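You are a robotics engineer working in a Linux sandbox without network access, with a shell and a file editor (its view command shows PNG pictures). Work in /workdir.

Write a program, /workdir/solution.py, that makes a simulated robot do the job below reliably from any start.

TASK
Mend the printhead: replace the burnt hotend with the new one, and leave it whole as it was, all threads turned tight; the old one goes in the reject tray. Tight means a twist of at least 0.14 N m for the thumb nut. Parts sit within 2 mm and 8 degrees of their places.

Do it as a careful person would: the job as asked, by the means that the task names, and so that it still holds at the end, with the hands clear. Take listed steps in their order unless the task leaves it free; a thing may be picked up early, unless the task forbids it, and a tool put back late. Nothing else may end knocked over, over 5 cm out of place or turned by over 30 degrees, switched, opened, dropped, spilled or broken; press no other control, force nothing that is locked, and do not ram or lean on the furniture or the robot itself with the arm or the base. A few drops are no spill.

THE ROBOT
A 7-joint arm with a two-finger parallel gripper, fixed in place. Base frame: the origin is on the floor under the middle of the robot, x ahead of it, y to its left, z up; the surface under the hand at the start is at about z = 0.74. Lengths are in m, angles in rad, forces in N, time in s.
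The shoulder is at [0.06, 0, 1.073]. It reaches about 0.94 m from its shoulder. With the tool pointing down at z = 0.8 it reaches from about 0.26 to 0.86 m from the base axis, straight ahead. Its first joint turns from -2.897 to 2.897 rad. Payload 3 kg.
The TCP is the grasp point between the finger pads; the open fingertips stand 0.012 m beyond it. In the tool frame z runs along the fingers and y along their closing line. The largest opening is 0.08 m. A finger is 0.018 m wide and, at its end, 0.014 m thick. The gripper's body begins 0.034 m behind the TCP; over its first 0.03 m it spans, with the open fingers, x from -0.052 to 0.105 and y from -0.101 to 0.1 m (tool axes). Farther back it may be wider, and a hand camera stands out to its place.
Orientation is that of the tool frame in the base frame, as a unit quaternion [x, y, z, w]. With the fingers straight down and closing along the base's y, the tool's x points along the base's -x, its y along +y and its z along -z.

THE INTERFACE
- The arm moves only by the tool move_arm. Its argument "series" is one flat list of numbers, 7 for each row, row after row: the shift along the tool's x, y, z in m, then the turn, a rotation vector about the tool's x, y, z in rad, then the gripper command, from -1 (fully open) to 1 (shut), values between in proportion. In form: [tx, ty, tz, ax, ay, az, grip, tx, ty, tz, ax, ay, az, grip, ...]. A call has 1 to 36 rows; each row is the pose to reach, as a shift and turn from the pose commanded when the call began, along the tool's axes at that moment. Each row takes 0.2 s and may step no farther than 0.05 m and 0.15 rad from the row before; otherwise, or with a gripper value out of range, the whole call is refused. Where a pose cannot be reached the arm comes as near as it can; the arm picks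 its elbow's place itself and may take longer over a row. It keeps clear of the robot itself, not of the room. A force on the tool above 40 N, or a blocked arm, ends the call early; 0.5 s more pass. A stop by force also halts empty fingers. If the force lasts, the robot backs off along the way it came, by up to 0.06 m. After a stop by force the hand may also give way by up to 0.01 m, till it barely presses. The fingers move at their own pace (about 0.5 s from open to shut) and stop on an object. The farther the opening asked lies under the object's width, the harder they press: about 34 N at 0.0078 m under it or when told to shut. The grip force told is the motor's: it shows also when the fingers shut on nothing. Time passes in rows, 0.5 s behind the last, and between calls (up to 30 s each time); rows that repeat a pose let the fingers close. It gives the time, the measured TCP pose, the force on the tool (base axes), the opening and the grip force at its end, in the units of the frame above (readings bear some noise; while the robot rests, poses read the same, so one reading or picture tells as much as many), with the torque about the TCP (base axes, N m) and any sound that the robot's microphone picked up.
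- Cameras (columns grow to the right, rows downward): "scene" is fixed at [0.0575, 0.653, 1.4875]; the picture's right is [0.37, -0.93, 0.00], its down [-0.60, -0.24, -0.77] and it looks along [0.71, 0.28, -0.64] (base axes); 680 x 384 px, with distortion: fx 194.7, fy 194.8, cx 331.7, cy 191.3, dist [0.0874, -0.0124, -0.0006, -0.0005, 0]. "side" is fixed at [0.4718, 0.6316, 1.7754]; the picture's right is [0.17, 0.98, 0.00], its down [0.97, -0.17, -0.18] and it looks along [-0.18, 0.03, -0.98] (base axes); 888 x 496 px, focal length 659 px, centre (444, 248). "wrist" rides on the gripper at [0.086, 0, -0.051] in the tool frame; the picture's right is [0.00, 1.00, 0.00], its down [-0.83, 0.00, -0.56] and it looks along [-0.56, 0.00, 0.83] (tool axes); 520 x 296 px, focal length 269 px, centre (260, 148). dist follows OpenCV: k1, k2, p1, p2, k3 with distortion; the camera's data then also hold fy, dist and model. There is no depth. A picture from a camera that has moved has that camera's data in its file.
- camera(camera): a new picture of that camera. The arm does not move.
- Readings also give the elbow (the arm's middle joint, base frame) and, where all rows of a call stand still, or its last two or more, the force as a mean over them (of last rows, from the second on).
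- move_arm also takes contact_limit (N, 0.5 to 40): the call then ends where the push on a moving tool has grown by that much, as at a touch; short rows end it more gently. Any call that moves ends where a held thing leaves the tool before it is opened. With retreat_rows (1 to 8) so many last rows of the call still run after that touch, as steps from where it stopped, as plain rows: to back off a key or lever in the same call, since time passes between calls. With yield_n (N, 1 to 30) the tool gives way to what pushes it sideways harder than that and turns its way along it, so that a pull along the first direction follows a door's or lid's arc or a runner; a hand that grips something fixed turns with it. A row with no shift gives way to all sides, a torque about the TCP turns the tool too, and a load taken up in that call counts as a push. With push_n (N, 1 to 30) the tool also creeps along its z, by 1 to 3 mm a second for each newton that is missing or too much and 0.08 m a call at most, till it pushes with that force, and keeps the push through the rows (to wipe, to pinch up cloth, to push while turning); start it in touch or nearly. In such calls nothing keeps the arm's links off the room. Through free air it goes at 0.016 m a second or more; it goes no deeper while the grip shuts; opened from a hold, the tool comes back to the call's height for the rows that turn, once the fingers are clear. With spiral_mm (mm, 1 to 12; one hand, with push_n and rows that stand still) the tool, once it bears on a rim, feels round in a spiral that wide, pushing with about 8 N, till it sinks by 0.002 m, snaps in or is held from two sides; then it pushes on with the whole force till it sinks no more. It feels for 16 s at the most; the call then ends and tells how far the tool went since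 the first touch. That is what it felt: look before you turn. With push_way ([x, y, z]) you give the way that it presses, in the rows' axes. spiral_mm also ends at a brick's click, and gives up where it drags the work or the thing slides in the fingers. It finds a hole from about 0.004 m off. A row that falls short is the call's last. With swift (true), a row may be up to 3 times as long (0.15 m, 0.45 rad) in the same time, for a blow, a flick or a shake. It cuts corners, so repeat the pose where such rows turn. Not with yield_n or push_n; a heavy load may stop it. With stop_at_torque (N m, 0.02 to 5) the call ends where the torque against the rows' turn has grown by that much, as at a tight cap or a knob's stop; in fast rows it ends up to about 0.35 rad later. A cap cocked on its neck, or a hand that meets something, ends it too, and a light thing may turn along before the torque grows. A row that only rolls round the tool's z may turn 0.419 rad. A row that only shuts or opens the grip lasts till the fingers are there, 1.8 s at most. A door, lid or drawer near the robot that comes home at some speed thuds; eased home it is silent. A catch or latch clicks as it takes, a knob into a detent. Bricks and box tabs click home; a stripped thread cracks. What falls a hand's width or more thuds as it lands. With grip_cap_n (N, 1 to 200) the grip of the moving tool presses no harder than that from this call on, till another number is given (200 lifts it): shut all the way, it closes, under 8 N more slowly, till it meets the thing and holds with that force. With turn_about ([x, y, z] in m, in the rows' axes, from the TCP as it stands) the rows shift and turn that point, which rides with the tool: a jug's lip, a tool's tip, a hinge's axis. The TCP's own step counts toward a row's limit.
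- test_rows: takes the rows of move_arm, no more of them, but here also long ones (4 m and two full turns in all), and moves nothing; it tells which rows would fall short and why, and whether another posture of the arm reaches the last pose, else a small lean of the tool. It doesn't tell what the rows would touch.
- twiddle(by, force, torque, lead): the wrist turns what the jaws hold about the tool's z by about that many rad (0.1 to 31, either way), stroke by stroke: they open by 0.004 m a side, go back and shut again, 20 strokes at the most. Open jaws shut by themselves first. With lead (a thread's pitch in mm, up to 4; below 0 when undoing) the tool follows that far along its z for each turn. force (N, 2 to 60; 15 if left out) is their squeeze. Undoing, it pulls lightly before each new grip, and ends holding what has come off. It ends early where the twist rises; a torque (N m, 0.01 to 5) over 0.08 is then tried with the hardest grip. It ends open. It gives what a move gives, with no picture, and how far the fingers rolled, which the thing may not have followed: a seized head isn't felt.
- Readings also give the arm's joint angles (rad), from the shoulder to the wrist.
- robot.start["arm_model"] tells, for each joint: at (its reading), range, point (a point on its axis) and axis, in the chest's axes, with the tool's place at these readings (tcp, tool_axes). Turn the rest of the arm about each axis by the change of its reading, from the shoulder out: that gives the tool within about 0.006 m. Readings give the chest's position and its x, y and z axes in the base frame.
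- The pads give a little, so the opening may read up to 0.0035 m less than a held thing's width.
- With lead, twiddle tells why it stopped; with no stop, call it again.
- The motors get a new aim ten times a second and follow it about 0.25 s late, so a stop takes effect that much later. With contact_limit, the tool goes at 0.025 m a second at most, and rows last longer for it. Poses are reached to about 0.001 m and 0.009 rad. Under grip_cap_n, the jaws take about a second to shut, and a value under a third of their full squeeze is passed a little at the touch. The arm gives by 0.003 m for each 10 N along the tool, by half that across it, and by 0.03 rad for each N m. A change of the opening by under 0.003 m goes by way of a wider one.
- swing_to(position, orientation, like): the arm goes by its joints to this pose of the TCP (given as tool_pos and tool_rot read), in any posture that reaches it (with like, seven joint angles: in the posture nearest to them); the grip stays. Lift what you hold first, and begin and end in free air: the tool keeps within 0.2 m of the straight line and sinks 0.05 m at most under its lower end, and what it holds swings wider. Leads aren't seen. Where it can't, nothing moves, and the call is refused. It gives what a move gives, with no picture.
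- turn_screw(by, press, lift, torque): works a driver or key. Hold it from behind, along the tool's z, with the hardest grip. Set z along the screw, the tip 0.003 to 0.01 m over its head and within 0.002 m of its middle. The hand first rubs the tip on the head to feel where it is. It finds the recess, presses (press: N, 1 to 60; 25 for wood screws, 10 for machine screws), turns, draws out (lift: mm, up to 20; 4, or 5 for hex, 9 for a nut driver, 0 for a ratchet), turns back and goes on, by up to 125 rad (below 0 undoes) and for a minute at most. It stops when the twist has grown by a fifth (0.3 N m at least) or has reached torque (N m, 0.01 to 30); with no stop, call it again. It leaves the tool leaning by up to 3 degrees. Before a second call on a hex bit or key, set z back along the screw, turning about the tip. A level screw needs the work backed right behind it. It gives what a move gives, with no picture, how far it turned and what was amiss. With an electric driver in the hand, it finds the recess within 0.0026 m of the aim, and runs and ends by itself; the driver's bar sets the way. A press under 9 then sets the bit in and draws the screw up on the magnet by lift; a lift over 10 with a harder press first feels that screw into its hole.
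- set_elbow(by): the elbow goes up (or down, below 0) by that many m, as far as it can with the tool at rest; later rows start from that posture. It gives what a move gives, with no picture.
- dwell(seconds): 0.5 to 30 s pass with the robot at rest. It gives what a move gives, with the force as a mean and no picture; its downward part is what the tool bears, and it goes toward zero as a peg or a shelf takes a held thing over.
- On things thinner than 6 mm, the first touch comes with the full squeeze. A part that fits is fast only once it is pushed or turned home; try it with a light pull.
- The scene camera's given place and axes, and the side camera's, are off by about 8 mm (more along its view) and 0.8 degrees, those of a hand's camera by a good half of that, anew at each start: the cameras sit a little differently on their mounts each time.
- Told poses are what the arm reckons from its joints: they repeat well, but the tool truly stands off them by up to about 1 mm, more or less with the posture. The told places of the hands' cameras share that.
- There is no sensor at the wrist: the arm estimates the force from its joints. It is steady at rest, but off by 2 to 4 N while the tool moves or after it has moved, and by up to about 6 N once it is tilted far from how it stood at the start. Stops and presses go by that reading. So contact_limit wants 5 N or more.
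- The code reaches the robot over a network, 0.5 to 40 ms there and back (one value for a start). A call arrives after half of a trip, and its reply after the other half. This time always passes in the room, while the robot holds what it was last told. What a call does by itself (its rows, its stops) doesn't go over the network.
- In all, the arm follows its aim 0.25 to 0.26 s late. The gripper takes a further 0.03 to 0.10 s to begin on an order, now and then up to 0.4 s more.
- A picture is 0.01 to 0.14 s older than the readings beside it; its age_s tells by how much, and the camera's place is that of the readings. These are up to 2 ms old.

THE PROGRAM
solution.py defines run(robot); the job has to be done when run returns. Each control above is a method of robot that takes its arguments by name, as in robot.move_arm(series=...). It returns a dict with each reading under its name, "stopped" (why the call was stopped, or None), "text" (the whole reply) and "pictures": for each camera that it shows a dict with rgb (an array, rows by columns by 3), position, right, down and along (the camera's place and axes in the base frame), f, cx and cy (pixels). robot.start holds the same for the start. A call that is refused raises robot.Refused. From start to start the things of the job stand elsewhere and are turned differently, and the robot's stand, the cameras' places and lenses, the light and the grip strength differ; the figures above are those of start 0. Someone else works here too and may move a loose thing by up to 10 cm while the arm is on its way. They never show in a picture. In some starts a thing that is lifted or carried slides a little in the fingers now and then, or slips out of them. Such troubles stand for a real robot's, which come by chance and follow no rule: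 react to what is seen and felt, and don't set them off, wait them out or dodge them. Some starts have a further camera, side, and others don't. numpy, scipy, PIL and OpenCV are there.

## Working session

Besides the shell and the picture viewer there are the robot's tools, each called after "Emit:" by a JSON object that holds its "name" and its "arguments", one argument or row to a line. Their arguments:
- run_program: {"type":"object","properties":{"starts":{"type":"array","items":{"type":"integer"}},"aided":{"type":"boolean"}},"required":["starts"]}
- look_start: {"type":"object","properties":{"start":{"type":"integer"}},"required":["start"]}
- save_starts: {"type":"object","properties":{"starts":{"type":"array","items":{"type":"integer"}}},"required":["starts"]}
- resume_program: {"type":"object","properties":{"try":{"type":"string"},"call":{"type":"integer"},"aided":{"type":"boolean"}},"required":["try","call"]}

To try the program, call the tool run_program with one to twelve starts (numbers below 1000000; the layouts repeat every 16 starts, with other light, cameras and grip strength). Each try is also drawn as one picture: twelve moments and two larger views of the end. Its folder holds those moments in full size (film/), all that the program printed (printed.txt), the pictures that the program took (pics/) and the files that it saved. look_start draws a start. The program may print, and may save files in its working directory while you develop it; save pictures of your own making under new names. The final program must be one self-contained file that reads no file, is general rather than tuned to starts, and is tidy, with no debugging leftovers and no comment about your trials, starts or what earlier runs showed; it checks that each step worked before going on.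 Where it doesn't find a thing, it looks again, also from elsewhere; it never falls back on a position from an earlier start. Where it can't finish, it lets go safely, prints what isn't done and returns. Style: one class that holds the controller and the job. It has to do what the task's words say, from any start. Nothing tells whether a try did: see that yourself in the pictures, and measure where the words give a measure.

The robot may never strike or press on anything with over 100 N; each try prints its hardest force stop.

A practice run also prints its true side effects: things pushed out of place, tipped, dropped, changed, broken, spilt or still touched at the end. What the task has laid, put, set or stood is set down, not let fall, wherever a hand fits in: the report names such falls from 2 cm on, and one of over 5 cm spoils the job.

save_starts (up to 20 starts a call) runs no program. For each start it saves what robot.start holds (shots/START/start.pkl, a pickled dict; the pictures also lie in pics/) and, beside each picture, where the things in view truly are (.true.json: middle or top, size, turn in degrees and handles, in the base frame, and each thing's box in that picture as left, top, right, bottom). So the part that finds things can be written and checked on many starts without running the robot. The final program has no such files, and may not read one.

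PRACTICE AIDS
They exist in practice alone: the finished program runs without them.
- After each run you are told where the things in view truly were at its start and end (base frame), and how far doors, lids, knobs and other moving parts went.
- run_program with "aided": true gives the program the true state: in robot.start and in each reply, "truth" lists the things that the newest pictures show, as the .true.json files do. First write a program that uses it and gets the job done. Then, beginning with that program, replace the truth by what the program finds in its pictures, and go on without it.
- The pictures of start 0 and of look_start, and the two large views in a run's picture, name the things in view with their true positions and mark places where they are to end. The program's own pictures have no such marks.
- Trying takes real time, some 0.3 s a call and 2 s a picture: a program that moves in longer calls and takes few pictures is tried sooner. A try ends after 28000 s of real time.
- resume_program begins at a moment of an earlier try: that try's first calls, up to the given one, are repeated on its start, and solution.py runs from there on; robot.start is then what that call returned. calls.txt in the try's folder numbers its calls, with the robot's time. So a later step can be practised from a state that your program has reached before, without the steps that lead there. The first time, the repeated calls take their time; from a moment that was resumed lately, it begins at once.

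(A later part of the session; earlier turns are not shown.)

Emit:
{"name": "run_program", "arguments": {
  "starts": [200,201,202,203,204,205,206,207,208,209,210,211]
}}

```text
start 200: the program ran to its end; ended at 992 s after 640 calls; force stops 0; side effects: none; picture: runs/029_start200/film.png
truly, at the start (base frame, m): new hotend middle [0.47, 0.567, 0.751], turned 88.0 degrees; hotend clamp middle [0.385, 0.54, 0.783], turned -45.0 degrees; cooling fan middle [0.365, 0.52, 0.792], turned -45.0 degrees; slatted cowl middle [0.37, 0.525, 0.791], turned -45.0 degrees; thumb nut middle [0.361, 0.566, 0.8], turned -45.0 degrees; thumb nut middle [0.378, 0.484, 0.8], turned -45.0 degrees; head tray top [0.506, 0.419, 0.744], turned -175.0 degrees; reject tray middle [0.506, 0.419, 0.752], turned -175.0 degrees; planet gear middle [0.569, 0.308, 0.747], turned -11.0 degrees; planet gear middle [0.633, 0.265, 0.747], turned -28.0 degrees; hotend rest middle [0.244, 0.64, 0.752], turned -45.0 degrees
truly, at the end (base frame, m): new hotend middle [0.369, 0.525, 0.776], turned -45.0 degrees; hotend clamp middle [0.385, 0.54, 0.783], turned -45.0 degrees; cooling fan middle [0.365, 0.521, 0.792], turned -45.0 degrees; slatted cowl middle [0.37, 0.526, 0.791], turned -45.0 degrees; thumb nut middle [0.361, 0.566, 0.8], turned 169.0 degrees; thumb nut middle [0.378, 0.484, 0.8], turned 150.0 degrees; burnt hotend middle [0.507, 0.416, 0.755], turned -45.0 degrees; head tray top [0.506, 0.419, 0.744], turned -175.0 degrees; reject tray middle [0.506, 0.419, 0.752], turned -175.0 degrees; planet gear middle [0.569, 0.308, 0.747], turned -11.0 degrees; planet gear middle [0.633, 0.265, 0.747], turned -28.0 degrees; ring gear middle [0.725, 0.35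, 0.747], turned -45.0 degrees; planet gear middle [0.675, 0.201, 0.747], turned -45.0 degrees; printhead leaflet middle [0.517, 0.731, 0.873], turned -46.0 degrees; hotend rest middle [0.244, 0.64, 0.752], turned -45.0 degrees; post cap middle [0.838, 0.308, 0.747], turned -45.0 degrees
The printhead is mended.

start 201: the program ran to its end; ended at 967 s after 609 calls; force stops 0; side effects: none; picture: runs/029_start201/film.png
truly, at the start (base frame, m): new hotend middle [0.347, 0.53, 0.751], turned -3.0 degrees; hotend clamp middle [0.42, 0.646, 0.783], turned -45.0 degrees; cooling fan middle [0.4, 0.626, 0.792], turned -45.0 degrees; slatted cowl middle [0.405, 0.631, 0.791], turned -45.0 degrees; thumb nut middle [0.397, 0.672, 0.8], turned -45.0 degrees; thumb nut middle [0.414, 0.59, 0.8], turned -45.0 degrees; head tray top [0.549, 0.551, 0.744], turned -75.0 degrees; reject tray middle [0.549, 0.551, 0.752], turned -75.0 degrees
truly, at the end (base frame, m): new hotend middle [0.405, 0.631, 0.776], turned -45.0 degrees; hotend clamp middle [0.42, 0.646, 0.783], turned -45.0 degrees; cooling fan middle [0.4, 0.627, 0.792], turned -45.0 degrees; slatted cowl middle [0.405, 0.632, 0.791], turned -45.0 degrees; thumb nut middle [0.397, 0.672, 0.8], turned 160.0 degrees; thumb nut middle [0.414, 0.59, 0.8], turned 135.0 degrees; burnt hotend middle [0.549, 0.551, 0.755], turned -45.0 degrees; head tray top [0.549, 0.551, 0.744], turned -75.0 degrees; reject tray middle [0.549, 0.551, 0.752], turned -75.0 degrees; planet gear middle [0.605, 0.414, 0.747], turned -11.0 degrees; planet gear middle [0.668, 0.371, 0.747], turned -28.0 degrees; ring gear middle [0.76, 0.456, 0.747], turned -45.0 degrees; planet gear middle [0.711, 0.307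, 0.747], turned -45.0 degrees; printhead leaflet middle [0.61, 0.892, 0.873], turned -35.0 degrees; hotend rest middle [0.279, 0.746, 0.752], turned -45.0 degrees; post cap middle [0.873, 0.414, 0.747], turned -45.0 degrees
The printhead is mended.

start 202: the program ran to its end; ended at 905 s after 585 calls; force stops 0; side effects: none; picture: runs/029_start202/film.png
truly, at the start (base frame, m): new hotend middle [0.331, 0.591, 0.761], turned -10.0 degrees; hotend clamp middle [0.526, 0.611, 0.783], turned -45.0 degrees; cooling fan middle [0.506, 0.591, 0.792], turned -45.0 degrees; slatted cowl middle [0.511, 0.596, 0.791], turned -45.0 degrees; thumb nut middle [0.503, 0.637, 0.8], turned -45.0 degrees; thumb nut middle [0.52, 0.555, 0.8], turned -45.0 degrees; head tray top [0.599, 0.464, 0.744], turned -53.0 degrees; levelling knob middle [-0.033, 0.549, 0.747], turned 45.0 degrees; levelling knob middle [-0.093, 0.489, 0.747], turned 45.0 degrees; levelling knob middle [-0.09, 0.606, 0.747], turned 45.0 degrees; levelling knob middle [-0.15, 0.546, 0.747], turned 45.0 degrees; rail wheel middle [-0.144, 0.66, 0.745], turned 45.0 degrees; rail wheel middle [-0.182, 0.621, 0.745], turned 45.0 degrees; rail wheel middle [-0.105, 0.699, 0.745], turned 45.0 degrees; hotend rest middle [0.336, 0.606, 0.752], turned -12.0 degrees; rail wheel middle [-0.221, 0.582, 0.745], turned 45.0 degrees
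truly, at the end (base frame, m): new hotend middle [0.511, 0.596, 0.776], turned -45.0 degrees; hotend clamp middle [0.526, 0.611, 0.783], turned -45.0 degrees; cooling fan middle [0.507, 0.591, 0.792], turned -45.0 degrees; slatted cowl middle [0.511, 0.597, 0.791], turned -45.0 degrees; thumb nut middle [0.503, 0.637, 0.8], turned 152.0 degrees; thumb nut middle [0.52, 0.555, 0.8], turned 157.0 degrees; burnt hotend middle [0.601, 0.464, 0.755], turned -45.0 degrees; head tray top [0.6, 0.465, 0.744], turned -53.0 degrees; reject tray middle [0.6, 0.465, 0.752], turned -53.0 degrees; planet gear middle [0.711, 0.378, 0.747], turned -11.0 degrees; planet gear middle [0.774, 0.336, 0.747], turned -28.0 degrees; ring gear middle [0.866, 0.421, 0.747], turned -45.0 degrees; planet gear middle [0.817, 0.272, 0.747], turned -45.0 degrees; hotend rest middle [0.336, 0.606, 0.752], turned -12.0 degrees; printhead leaflet middle [0.86, 0.773, 0.873], turned -39.0 degrees
The printhead is mended.

start 203: the program ran to its end; ended at 977 s after 612 calls; force stops 0; side effects: none; picture: runs/029_start203/film.png
truly, at the start (base frame, m): new hotend middle [0.269, 0.708, 0.752], turned -148.0 degrees; hotend clamp middle [0.385, 0.682, 0.783], turned -45.0 degrees; cooling fan middle [0.365, 0.662, 0.792], turned -45.0 degrees; slatted cowl middle [0.37, 0.667, 0.791], turned -45.0 degrees; thumb nut middle [0.361, 0.708, 0.8], turned -45.0 degrees; thumb nut middle [0.378, 0.626, 0.8], turned -45.0 degrees; head tray top [0.399, 0.532, 0.744], turned -166.0 degrees; levelling knob middle [-0.235, 0.56, 0.747], turned 45.0 degrees; levelling knob middle [-0.175, 0.62, 0.747], turned 45.0 degrees; levelling knob middle [-0.291, 0.617, 0.747],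 turned 45.0 degrees; levelling knob middle [-0.231, 0.677, 0.747], turned 45.0 degrees; rail wheel middle [-0.363, 0.653, 0.745], turned 45.0 degrees; rail wheel middle [-0.324, 0.691, 0.745], turned 45.0 degrees; rail wheel middle [-0.285, 0.73, 0.745], turned 45.0 degrees; rail wheel middle [-0.246, 0.769, 0.745], turned 45.0 degrees
truly, at the end (base frame, m): new hotend middle [0.369, 0.667, 0.776], turned -45.0 degrees; hotend clamp middle [0.384, 0.682, 0.783], turned -45.0 degrees; cooling fan middle [0.365, 0.662, 0.792], turned -46.0 degrees; slatted cowl middle [0.37, 0.667, 0.791], turned -45.0 degrees; thumb nut middle [0.361, 0.708, 0.8], turned 158.0 degrees; thumb nut middle [0.378, 0.626, 0.8], turned 167.0 degrees; burnt hotend middle [0.404, 0.531, 0.755], turned -15.0 degrees; head tray top [0.399, 0.532, 0.744], turned -166.0 degrees; reject tray middle [0.399, 0.532, 0.752], turned -166.0 degrees; planet gear middle [0.569, 0.449, 0.747], turned -11.0 degrees; planet gear middle [0.633, 0.407, 0.747], turned -28.0 degrees; hotend rest middle [0.19, 0.716, 0.752], turned -57.0 degrees; planet gear middle [0.675, 0.343, 0.747], turned -45.0 degrees; ring gear middle [0.725, 0.492, 0.747], turned -45.0 degrees
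Trying to take off the fan: the fan slipped out of the fingers
The printhead is mended.

start 204: the program ran to its end; ended at 1091 s after 673 calls; force stops 0; side effects: none; picture: runs/029_start204/film.png
truly, at the start (base frame, m): new hotend middle [0.216, 0.476, 0.751], turned -115.0 degrees; hotend clamp middle [0.42, 0.576, 0.783], turned -45.0 degrees; cooling fan middle [0.4, 0.556, 0.792], turned -45.0 degrees; slatted cowl middle [0.405, 0.561, 0.791], turned -45.0 degrees; thumb nut middle [0.397, 0.602, 0.8], turned -45.0 degrees; thumb nut middle [0.414, 0.52, 0.8], turned -45.0 degrees; head tray top [0.478, 0.388, 0.744], turned -28.0 degrees; hotend rest middle [0.21, 0.564, 0.752], turned -47.0 degrees
truly, at the end (base frame, m): new hotend middle [0.405, 0.56, 0.776], turned -45.0 degrees; hotend clamp middle [0.42, 0.576, 0.783], turned -45.0 degrees; cooling fan middle [0.4, 0.556, 0.792], turned -46.0 degrees; slatted cowl middle [0.406, 0.561, 0.791], turned -45.0 degrees; thumb nut middle [0.397, 0.602, 0.8], turned -149.0 degrees; thumb nut middle [0.414, 0.52, 0.8], turned 138.0 degrees; burnt hotend middle [0.479, 0.389, 0.755], turned -45.0 degrees; head tray top [0.479, 0.388, 0.744], turned -28.0 degrees; reject tray middle [0.479, 0.388, 0.752], turned -28.0 degrees; planet gear middle [0.605, 0.343, 0.747], turned -11.0 degrees; planet gear middle [0.668, 0.301, 0.747], turned -28.0 degrees; planet gear middle [0.711, 0.237, 0.747], turned -45.0 degrees; ring gear middle [0.76, 0.386, 0.747], turned -45.0 degrees; hotend rest middle [0.21, 0.564, 0.752], turned -47.0 degrees; printhead leaflet middle [0.564, 0.743, 0.873], turned -35.0 degrees
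Trying to fit the rear thumb nut: the rear thumb nut is not where it was
The printhead is mended.

start 205: the program ran to its end; ended at 943 s after 592 calls; force stops 0; side effects: none; picture: runs/029_start205/film.png
truly, at the start (base frame, m): new hotend middle [0.259, 0.507, 0.762], turned 139.0 degrees; hotend clamp middle [0.455, 0.54, 0.783], turned -45.0 degrees; cooling fan middle [0.435, 0.521, 0.792], turned -45.0 degrees; slatted cowl middle [0.44, 0.525, 0.791], turned -45.0 degrees; thumb nut middle [0.432, 0.566, 0.8], turned -45.0 degrees; thumb nut middle [0.449, 0.484, 0.8], turned -45.0 degrees; head tray top [0.567, 0.494, 0.744], turned -35.0 degrees; planet gear middle [0.64, 0.308, 0.747], turned -11.0 degrees; planet gear middle [0.704, 0.265, 0.747], turned -28.0 degrees; planet gear middle [0.746, 0.202, 0.747], turned -45.0 degrees; reject tray middle [0.567, 0.494, 0.752], turned -35.0 degrees
truly, at the end (base frame, m): new hotend middle [0.44, 0.525, 0.776], turned -45.0 degrees; hotend clamp middle [0.455, 0.541, 0.783], turned -45.0 degrees; cooling fan middle [0.436, 0.521, 0.792], turned -46.0 degrees; slatted cowl middle [0.441, 0.526, 0.791], turned -45.0 degrees; thumb nut middle [0.432, 0.566, 0.8], turned 146.0 degrees; thumb nut middle [0.449, 0.484, 0.8], turned 152.0 degrees; burnt hotend middle [0.569, 0.494, 0.755], turned -45.0 degrees; head tray top [0.568, 0.495, 0.744], turned -35.0 degrees; reject tray middle [0.568, 0.495, 0.752], turned -35.0 degrees; printhead leaflet middle [0.617, 0.702, 0.873], turned -46.0 degrees; planet gear middle [0.64, 0.308, 0.747], turned -11.0 degrees; planet gear middle [0.704, 0.265, 0.747], turned -28.0 degrees; ring gear middle [0.795, 0.35, 0.747],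 turned -45.0 degrees; hotend rest middle [0.285, 0.564, 0.752], turned -83.0 degrees; planet gear middle [0.746, 0.202, 0.747], turned -45.0 degrees; post cap middle [0.909, 0.308, 0.747], turned -45.0 degrees
The printhead is mended.

start 206: the program ran to its end; ended at 1016 s after 625 calls; force stops 0; side effects: none; picture: runs/029_start206/film.png
truly, at the start (base frame, m): new hotend middle [0.289, 0.693, 0.751], turned -132.0 degrees; hotend clamp middle [0.42, 0.646, 0.783], turned -45.0 degrees; cooling fan middle [0.4, 0.626, 0.792], turned -45.0 degrees; slatted cowl middle [0.405, 0.631, 0.791], turned -45.0 degrees; thumb nut middle [0.397, 0.672, 0.8], turned -45.0 degrees; thumb nut middle [0.414, 0.59, 0.8], turned -45.0 degrees; burnt hotend middle [0.405, 0.631, 0.776], turned -45.0 degrees; head tray top [0.554, 0.618, 0.744], turned 139.0 degrees
truly, at the end (base frame, m): new hotend middle [0.404, 0.631, 0.776], turned -45.0 degrees; hotend clamp middle [0.42, 0.647, 0.783], turned -45.0 degrees; cooling fan middle [0.4, 0.627, 0.792], turned -45.0 degrees; slatted cowl middle [0.405, 0.632, 0.791], turned -45.0 degrees; thumb nut middle [0.397, 0.672, 0.8], turned 157.0 degrees; thumb nut middle [0.414, 0.59, 0.8], turned 140.0 degrees; burnt hotend middle [0.553, 0.624, 0.755], turned -45.0 degrees; head tray top [0.554, 0.618, 0.744], turned 139.0 degrees; reject tray middle [0.554, 0.618, 0.752], turned 139.0 degrees; printhead leaflet middle [0.717, 0.772, 0.873], turned -48.0 degrees; planet gear middle [0.605, 0.414, 0.747], turned -11.0 degrees; planet gear middle [0.668, 0.371, 0.747], turned -28.0 degrees; ring gear middle [0.76, 0.456, 0.747], turned -45.0 degrees; hotend rest middle [0.204, 0.667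, 0.752], turned -23.0 degrees; planet gear middle [0.711, 0.307, 0.747], turned -45.0 degrees; post cap middle [0.873, 0.414, 0.747], turned -45.0 degrees
The printhead is mended.

start 207: the program ran to its end; ended at 1159 s after 703 calls; force stops 1, the hardest at 40 N; side effects: none; picture: runs/029_start207/film.png
truly, at the start (base frame, m): new hotend middle [0.437, 0.669, 0.751], turned -123.0 degrees; hotend clamp middle [0.526, 0.611, 0.783], turned -45.0 degrees; cooling fan middle [0.506, 0.591, 0.792], turned -45.0 degrees; slatted cowl middle [0.511, 0.596, 0.791], turned -45.0 degrees; thumb nut middle [0.503, 0.637, 0.8], turned -45.0 degrees; thumb nut middle [0.52, 0.555, 0.8], turned -45.0 degrees; burnt hotend middle [0.511, 0.596, 0.776], turned -45.0 degrees; head tray top [0.631, 0.469, 0.744], turned -149.0 degrees; reject tray middle [0.631, 0.469, 0.752], turned -149.0 degrees
truly, at the end (base frame, m): new hotend middle [0.511, 0.596, 0.776], turned -45.0 degrees; hotend clamp middle [0.526, 0.611, 0.783], turned -45.0 degrees; cooling fan middle [0.506, 0.591, 0.792], turned -45.0 degrees; slatted cowl middle [0.512, 0.596, 0.791], turned -45.0 degrees; thumb nut middle [0.503, 0.637, 0.8], turned 140.0 degrees; thumb nut middle [0.52, 0.555, 0.8], turned 151.0 degrees; burnt hotend middle [0.632, 0.469, 0.755], turned 15.0 degrees; head tray top [0.631, 0.469, 0.744], turned -149.0 degrees; reject tray middle [0.631, 0.469, 0.752], turned -149.0 degrees; planet gear middle [0.711, 0.378, 0.747], turned -11.0 degrees; planet gear middle [0.774, 0.336, 0.747], turned -28.0 degrees; ring gear middle [0.866, 0.421, 0.747], turned -45.0 degrees; planet gear middle [0.817, 0.272, 0.747], turned -45.0 degrees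; printhead leaflet middle [0.763, 0.802, 0.873], turned -48.0 degrees; hotend rest middle [0.433, 0.75, 0.752], turned -17.0 degrees; post cap middle [0.979, 0.378, 0.747], turned -45.0 degrees
Trying to take off the front thumb nut: the front thumb nut slipped out of the fingers
Trying to fit the front thumb nut: stopped in row 1: the force on the tool passed its limit at 40 N (the readings are from after the stop); the commanded pose is now the measured one
The printhead is mended.

start 208: the program ran to its end; ended at 989 s after 626 calls; force stops 0; side effects: none; picture: runs/029_start208/film.png
truly, at the start (base frame, m): new hotend middle [0.261, 0.703, 0.751], turned 60.0 degrees; hotend clamp middle [0.42, 0.646, 0.783], turned -45.0 degrees; cooling fan middle [0.4, 0.627, 0.792], turned -45.0 degrees; slatted cowl middle [0.405, 0.631, 0.791], turned -45.0 degrees; thumb nut middle [0.397, 0.673, 0.8], turned -45.0 degrees; thumb nut middle [0.414, 0.591, 0.8], turned -45.0 degrees; burnt hotend middle [0.405, 0.631, 0.776], turned -45.0 degrees; head tray top [0.531, 0.504, 0.744], turned -148.0 degrees; levelling knob middle [-0.139, 0.585, 0.747], turned 45.0 degrees; levelling knob middle [-0.2, 0.525, 0.747], turned 45.0 degrees; levelling knob middle [-0.196, 0.641, 0.747], turned 45.0 degrees; levelling knob middle [-0.256, 0.581, 0.747], turned 45.0 degrees; rail wheel middle [-0.25, 0.695, 0.745], turned 45.0 degrees; rail wheel middle [-0.211, 0.734, 0.745], turned 45.0 degrees; rail wheel middle [-0.289, 0.656, 0.745], turned 45.0 degrees; rail wheel middle [-0.328, 0.617, 0.745], turned 45.0 degrees
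truly, at the end (base frame, m): new hotend middle [0.405, 0.631, 0.776], turned -45.0 degrees; hotend clamp middle [0.42, 0.646, 0.783], turned -45.0 degrees; cooling fan middle [0.4, 0.627, 0.792], turned -45.0 degrees; slatted cowl middle [0.406, 0.632, 0.791], turned -45.0 degrees; thumb nut middle [0.397, 0.673, 0.8], turned 160.0 degrees; thumb nut middle [0.414, 0.591, 0.8], turned 135.0 degrees; burnt hotend middle [0.535, 0.505, 0.755], turned 15.0 degrees; head tray top [0.531, 0.504, 0.744], turned -148.0 degrees; reject tray middle [0.531, 0.504, 0.752], turned -148.0 degrees; planet gear middle [0.605, 0.414, 0.747], turned -11.0 degrees; planet gear middle [0.668, 0.371, 0.747], turned -28.0 degrees; ring gear middle [0.76, 0.456, 0.747], turned -45.0 degrees; planet gear middle [0.711, 0.308, 0.747], turned -45.0 degrees; hotend rest middle [0.3, 0.76, 0.752], turned -34.0 degrees; printhead leaflet middle [0.516, 0.88, 0.873], turned -59.0 degrees; post cap middle [0.873, 0.414, 0.747], turned -45.0 degrees
The printhead is mended.

start 209: the program ran to its end; ended at 1097 s after 676 calls; force stops 0; side effects: none; picture: runs/029_start209/film.png
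truly, at the start (base frame, m): new hotend middle [0.187, 0.521, 0.751], turned -39.0 degrees; hotend clamp middle [0.385, 0.54, 0.783], turned -45.0 degrees; cooling fan middle [0.365, 0.521, 0.792], turned -45.0 degrees; slatted cowl middle [0.37, 0.525, 0.791], turned -45.0 degrees; thumb nut middle [0.361, 0.566, 0.8], turned -45.0 degrees; thumb nut middle [0.378, 0.484, 0.8], turned -45.0 degrees; burnt hotend middle [0.369, 0.525, 0.776], turned -45.0 degrees; head tray top [0.499, 0.503, 0.744], turned -114.0 degrees; levelling knob middle [-0.175, 0.479, 0.747], turned 45.0 degrees; levelling knob middle [-0.231, 0.535, 0.747], turned 45.0 degrees; levelling knob middle [-0.235, 0.419, 0.747], turned 45.0 degrees; rail wheel middle [-0.246, 0.628, 0.745], turned 45.0 degrees; levelling knob middle [-0.291, 0.475, 0.747], turned 45.0 degrees; rail wheel middle [-0.285, 0.589, 0.745], turned 45.0 degrees; rail wheel middle [-0.324, 0.55, 0.745], turned 45.0 degrees; tall bed spacer middle [-0.299, 0.663, 0.749], turned 45.0 degrees
truly, at the end (base frame, m): new hotend middle [0.37, 0.525, 0.776], turned 135.0 degrees; hotend clamp middle [0.385, 0.541, 0.783], turned -45.0 degrees; cooling fan middle [0.365, 0.52, 0.792], turned -46.0 degrees; slatted cowl middle [0.37, 0.526, 0.791], turned -45.0 degrees; thumb nut middle [0.361, 0.566, 0.8], turned 152.0 degrees; thumb nut middle [0.378, 0.484, 0.8], turned 96.0 degrees; burnt hotend middle [0.499, 0.502, 0.755], turned -75.0 degrees; head tray top [0.5, 0.503, 0.744], turned -114.0 degrees; reject tray middle [0.5, 0.503, 0.752], turned -114.0 degrees; planet gear middle [0.569, 0.308, 0.747], turned -11.0 degrees; printhead leaflet middle [0.639, 0.718, 0.873], turned -33.0 degrees; hotend rest middle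 [0.243, 0.446, 0.752], turned -63.0 degrees; planet gear middle [0.633, 0.265, 0.747], turned -28.0 degrees; ring gear middle [0.725, 0.35, 0.747], turned -45.0 degrees; planet gear middle [0.675, 0.202, 0.747], turned -45.0 degrees; post cap middle [0.838, 0.308, 0.747], turned -45.0 degrees
Trying to take off the front thumb nut: the front thumb nut slipped out of the fingers
The printhead is mended.

start 210: the program ran to its end; ended at 993 s after 611 calls; force stops 0; side effects: none; picture: runs/029_start210/film.png
truly, at the start (base frame, m): new hotend middle [0.447, 0.765, 0.751], turned 11.0 degrees; hotend clamp middle [0.491, 0.646, 0.783], turned -45.0 degrees; cooling fan middle [0.471, 0.627, 0.792], turned -45.0 degrees; slatted cowl middle [0.476, 0.631, 0.791], turned -45.0 degrees; thumb nut middle [0.467, 0.673, 0.8], turned -45.0 degrees; thumb nut middle [0.484, 0.591, 0.8], turned -45.0 degrees; head tray top [0.606, 0.529, 0.744], turned -143.0 degrees; planet gear middle [0.675, 0.414, 0.747], turned -11.0 degrees; planet gear middle [0.739, 0.371, 0.747], turned -28.0 degrees; planet gear middle [0.781, 0.308, 0.747], turned -45.0 degrees; reject tray middle [0.606, 0.529, 0.752], turned -143.0 degrees
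truly, at the end (base frame, m): new hotend middle [0.476, 0.631, 0.776], turned -45.0 degrees; hotend clamp middle [0.491, 0.646, 0.783], turned -45.0 degrees; cooling fan middle [0.471, 0.627, 0.792], turned -45.0 degrees; slatted cowl middle [0.476, 0.632, 0.791], turned -45.0 degrees; thumb nut middle [0.467, 0.673, 0.8], turned 88.0 degrees; thumb nut middle [0.484, 0.591, 0.8], turned 147.0 degrees; burnt hotend middle [0.606, 0.531, 0.755], turned -105.0 degrees; head tray top [0.606, 0.529, 0.744], turned -143.0 degrees; reject tray middle [0.606, 0.529, 0.752], turned -143.0 degrees; planet gear middle [0.675, 0.414, 0.747], turned -11.0 degrees; planet gear middle [0.739, 0.371, 0.747], turned -28.0 degrees; ring gear middle [0.831, 0.456, 0.747], turned -45.0 degrees; planet gear middle [0.781, 0.308, 0.747], turned -45.0 degrees; printhead leaflet middle [0.778, 0.821, 0.873], turned -59.0 degrees; hotend rest middle [0.387, 0.756, 0.752], turned -82.0 degrees; post cap middle [0.944, 0.414, 0.747], turned -45.0 degrees
The printhead is mended.

start 211: the program ran to its end; ended at 1086 s after 664 calls; force stops 0; side effects: none; picture: runs/029_start211/film.png
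truly, at the start (base frame, m): new hotend middle [0.343, 0.773, 0.751], turned 175.0 degrees; hotend clamp middle [0.526, 0.611, 0.783], turned -45.0 degrees; cooling fan middle [0.506, 0.591, 0.792], turned -45.0 degrees; slatted cowl middle [0.511, 0.596, 0.791], turned -45.0 degrees; thumb nut middle [0.503, 0.637, 0.8], turned -45.0 degrees; thumb nut middle [0.52, 0.555, 0.8], turned -45.0 degrees; head tray top [0.516, 0.413, 0.744], turned -49.0 degrees; reject tray middle [0.516, 0.413, 0.752], turned -49.0 degrees
truly, at the end (base frame, m): new hotend middle [0.511, 0.596, 0.776], turned 135.0 degrees; hotend clamp middle [0.526, 0.611, 0.783], turned -45.0 degrees; cooling fan middle [0.506, 0.591, 0.792], turned -135.0 degrees; slatted cowl middle [0.512, 0.596, 0.791], turned -45.0 degrees; thumb nut middle [0.503, 0.637, 0.8], turned 143.0 degrees; thumb nut middle [0.52, 0.555, 0.8], turned 145.0 degrees; burnt hotend middle [0.517, 0.413, 0.755], turned -45.0 degrees; head tray top [0.516, 0.413, 0.744], turned -49.0 degrees; reject tray middle [0.516, 0.413, 0.752], turned -49.0 degrees; planet gear middle [0.711, 0.378, 0.747], turned -11.0 degrees; planet gear middle [0.774, 0.336, 0.747], turned -28.0 degrees; planet gear middle [0.817, 0.272, 0.747], turned -45.0 degrees; hotend rest middle [0.45, 0.756, 0.752], turned -55.0 degrees; ring gear middle [0.866, 0.421, 0.747], turned -45.0 degrees
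Trying to take off the fan: the fan slipped out of the fingers
The printhead is mended.
```

```bash
cd /workdir; md5sum solution.py; ls runs/029_start207; grep -n -i "40 N\|limit" runs/029_start207/calls.txt | cut -c1-250 | tail -5; sed -n 1,3p runs/029_start207/calls.txt | cut -c1-250; cat runs/029_start207/printed.txt | cut -c1-250
```

```text
63585553f9e3253a4c0c73c4be8a2f23  solution.py
calls.txt
film
film.png
pics
printed.txt
solution.py
1 0.1 s camera
2 2.3 s move_arm
3 2.3 s camera
Trying to take off the front thumb nut: the front thumb nut slipped out of the fingers
Trying to fit the front thumb nut: stopped in row 1: the force on the tool passed its limit at 40 N (the readings are from after the stop); the commanded pose is now the measured one
The printhead is mended.
```

View /workdir/runs/029_start207/film.png

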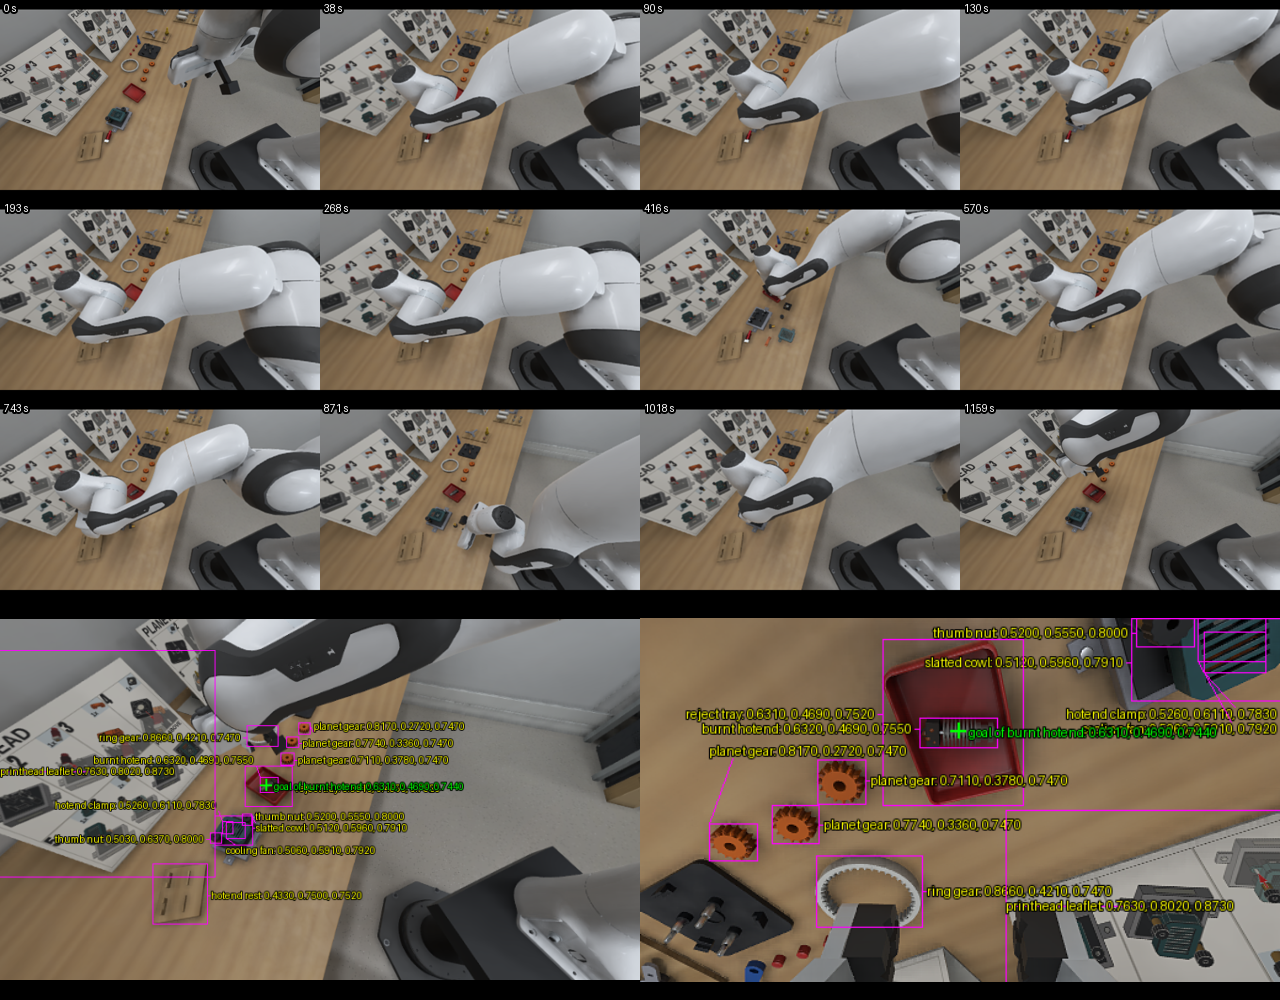

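```bash
cd /workdir && md5sum solution.py && wc -l solution.py && ls runs | tail -15 && ls runs/029_start207 && cat runs/029_start207/printed.txt && ls runs/029_start207/pics | wc -l
```

```text
63585553f9e3253a4c0c73c4be8a2f23  solution.py
1790 solution.py
028_start139
028_start140
028_start142
029_start200
029_start201
029_start202
029_start203
029_start204
029_start205
029_start206
029_start207
029_start208
029_start209
029_start210
029_start211
calls.txt
film
film.png
pics
printed.txt
solution.py
Trying to take off the front thumb nut: the front thumb nut slipped out of the fingers
Trying to fit the front thumb nut: stopped in row 1: the force on the tool passed its limit at 40 N (the readings are from after the stop); the commanded pose is now the measured one
The printhead is mended.
188
```

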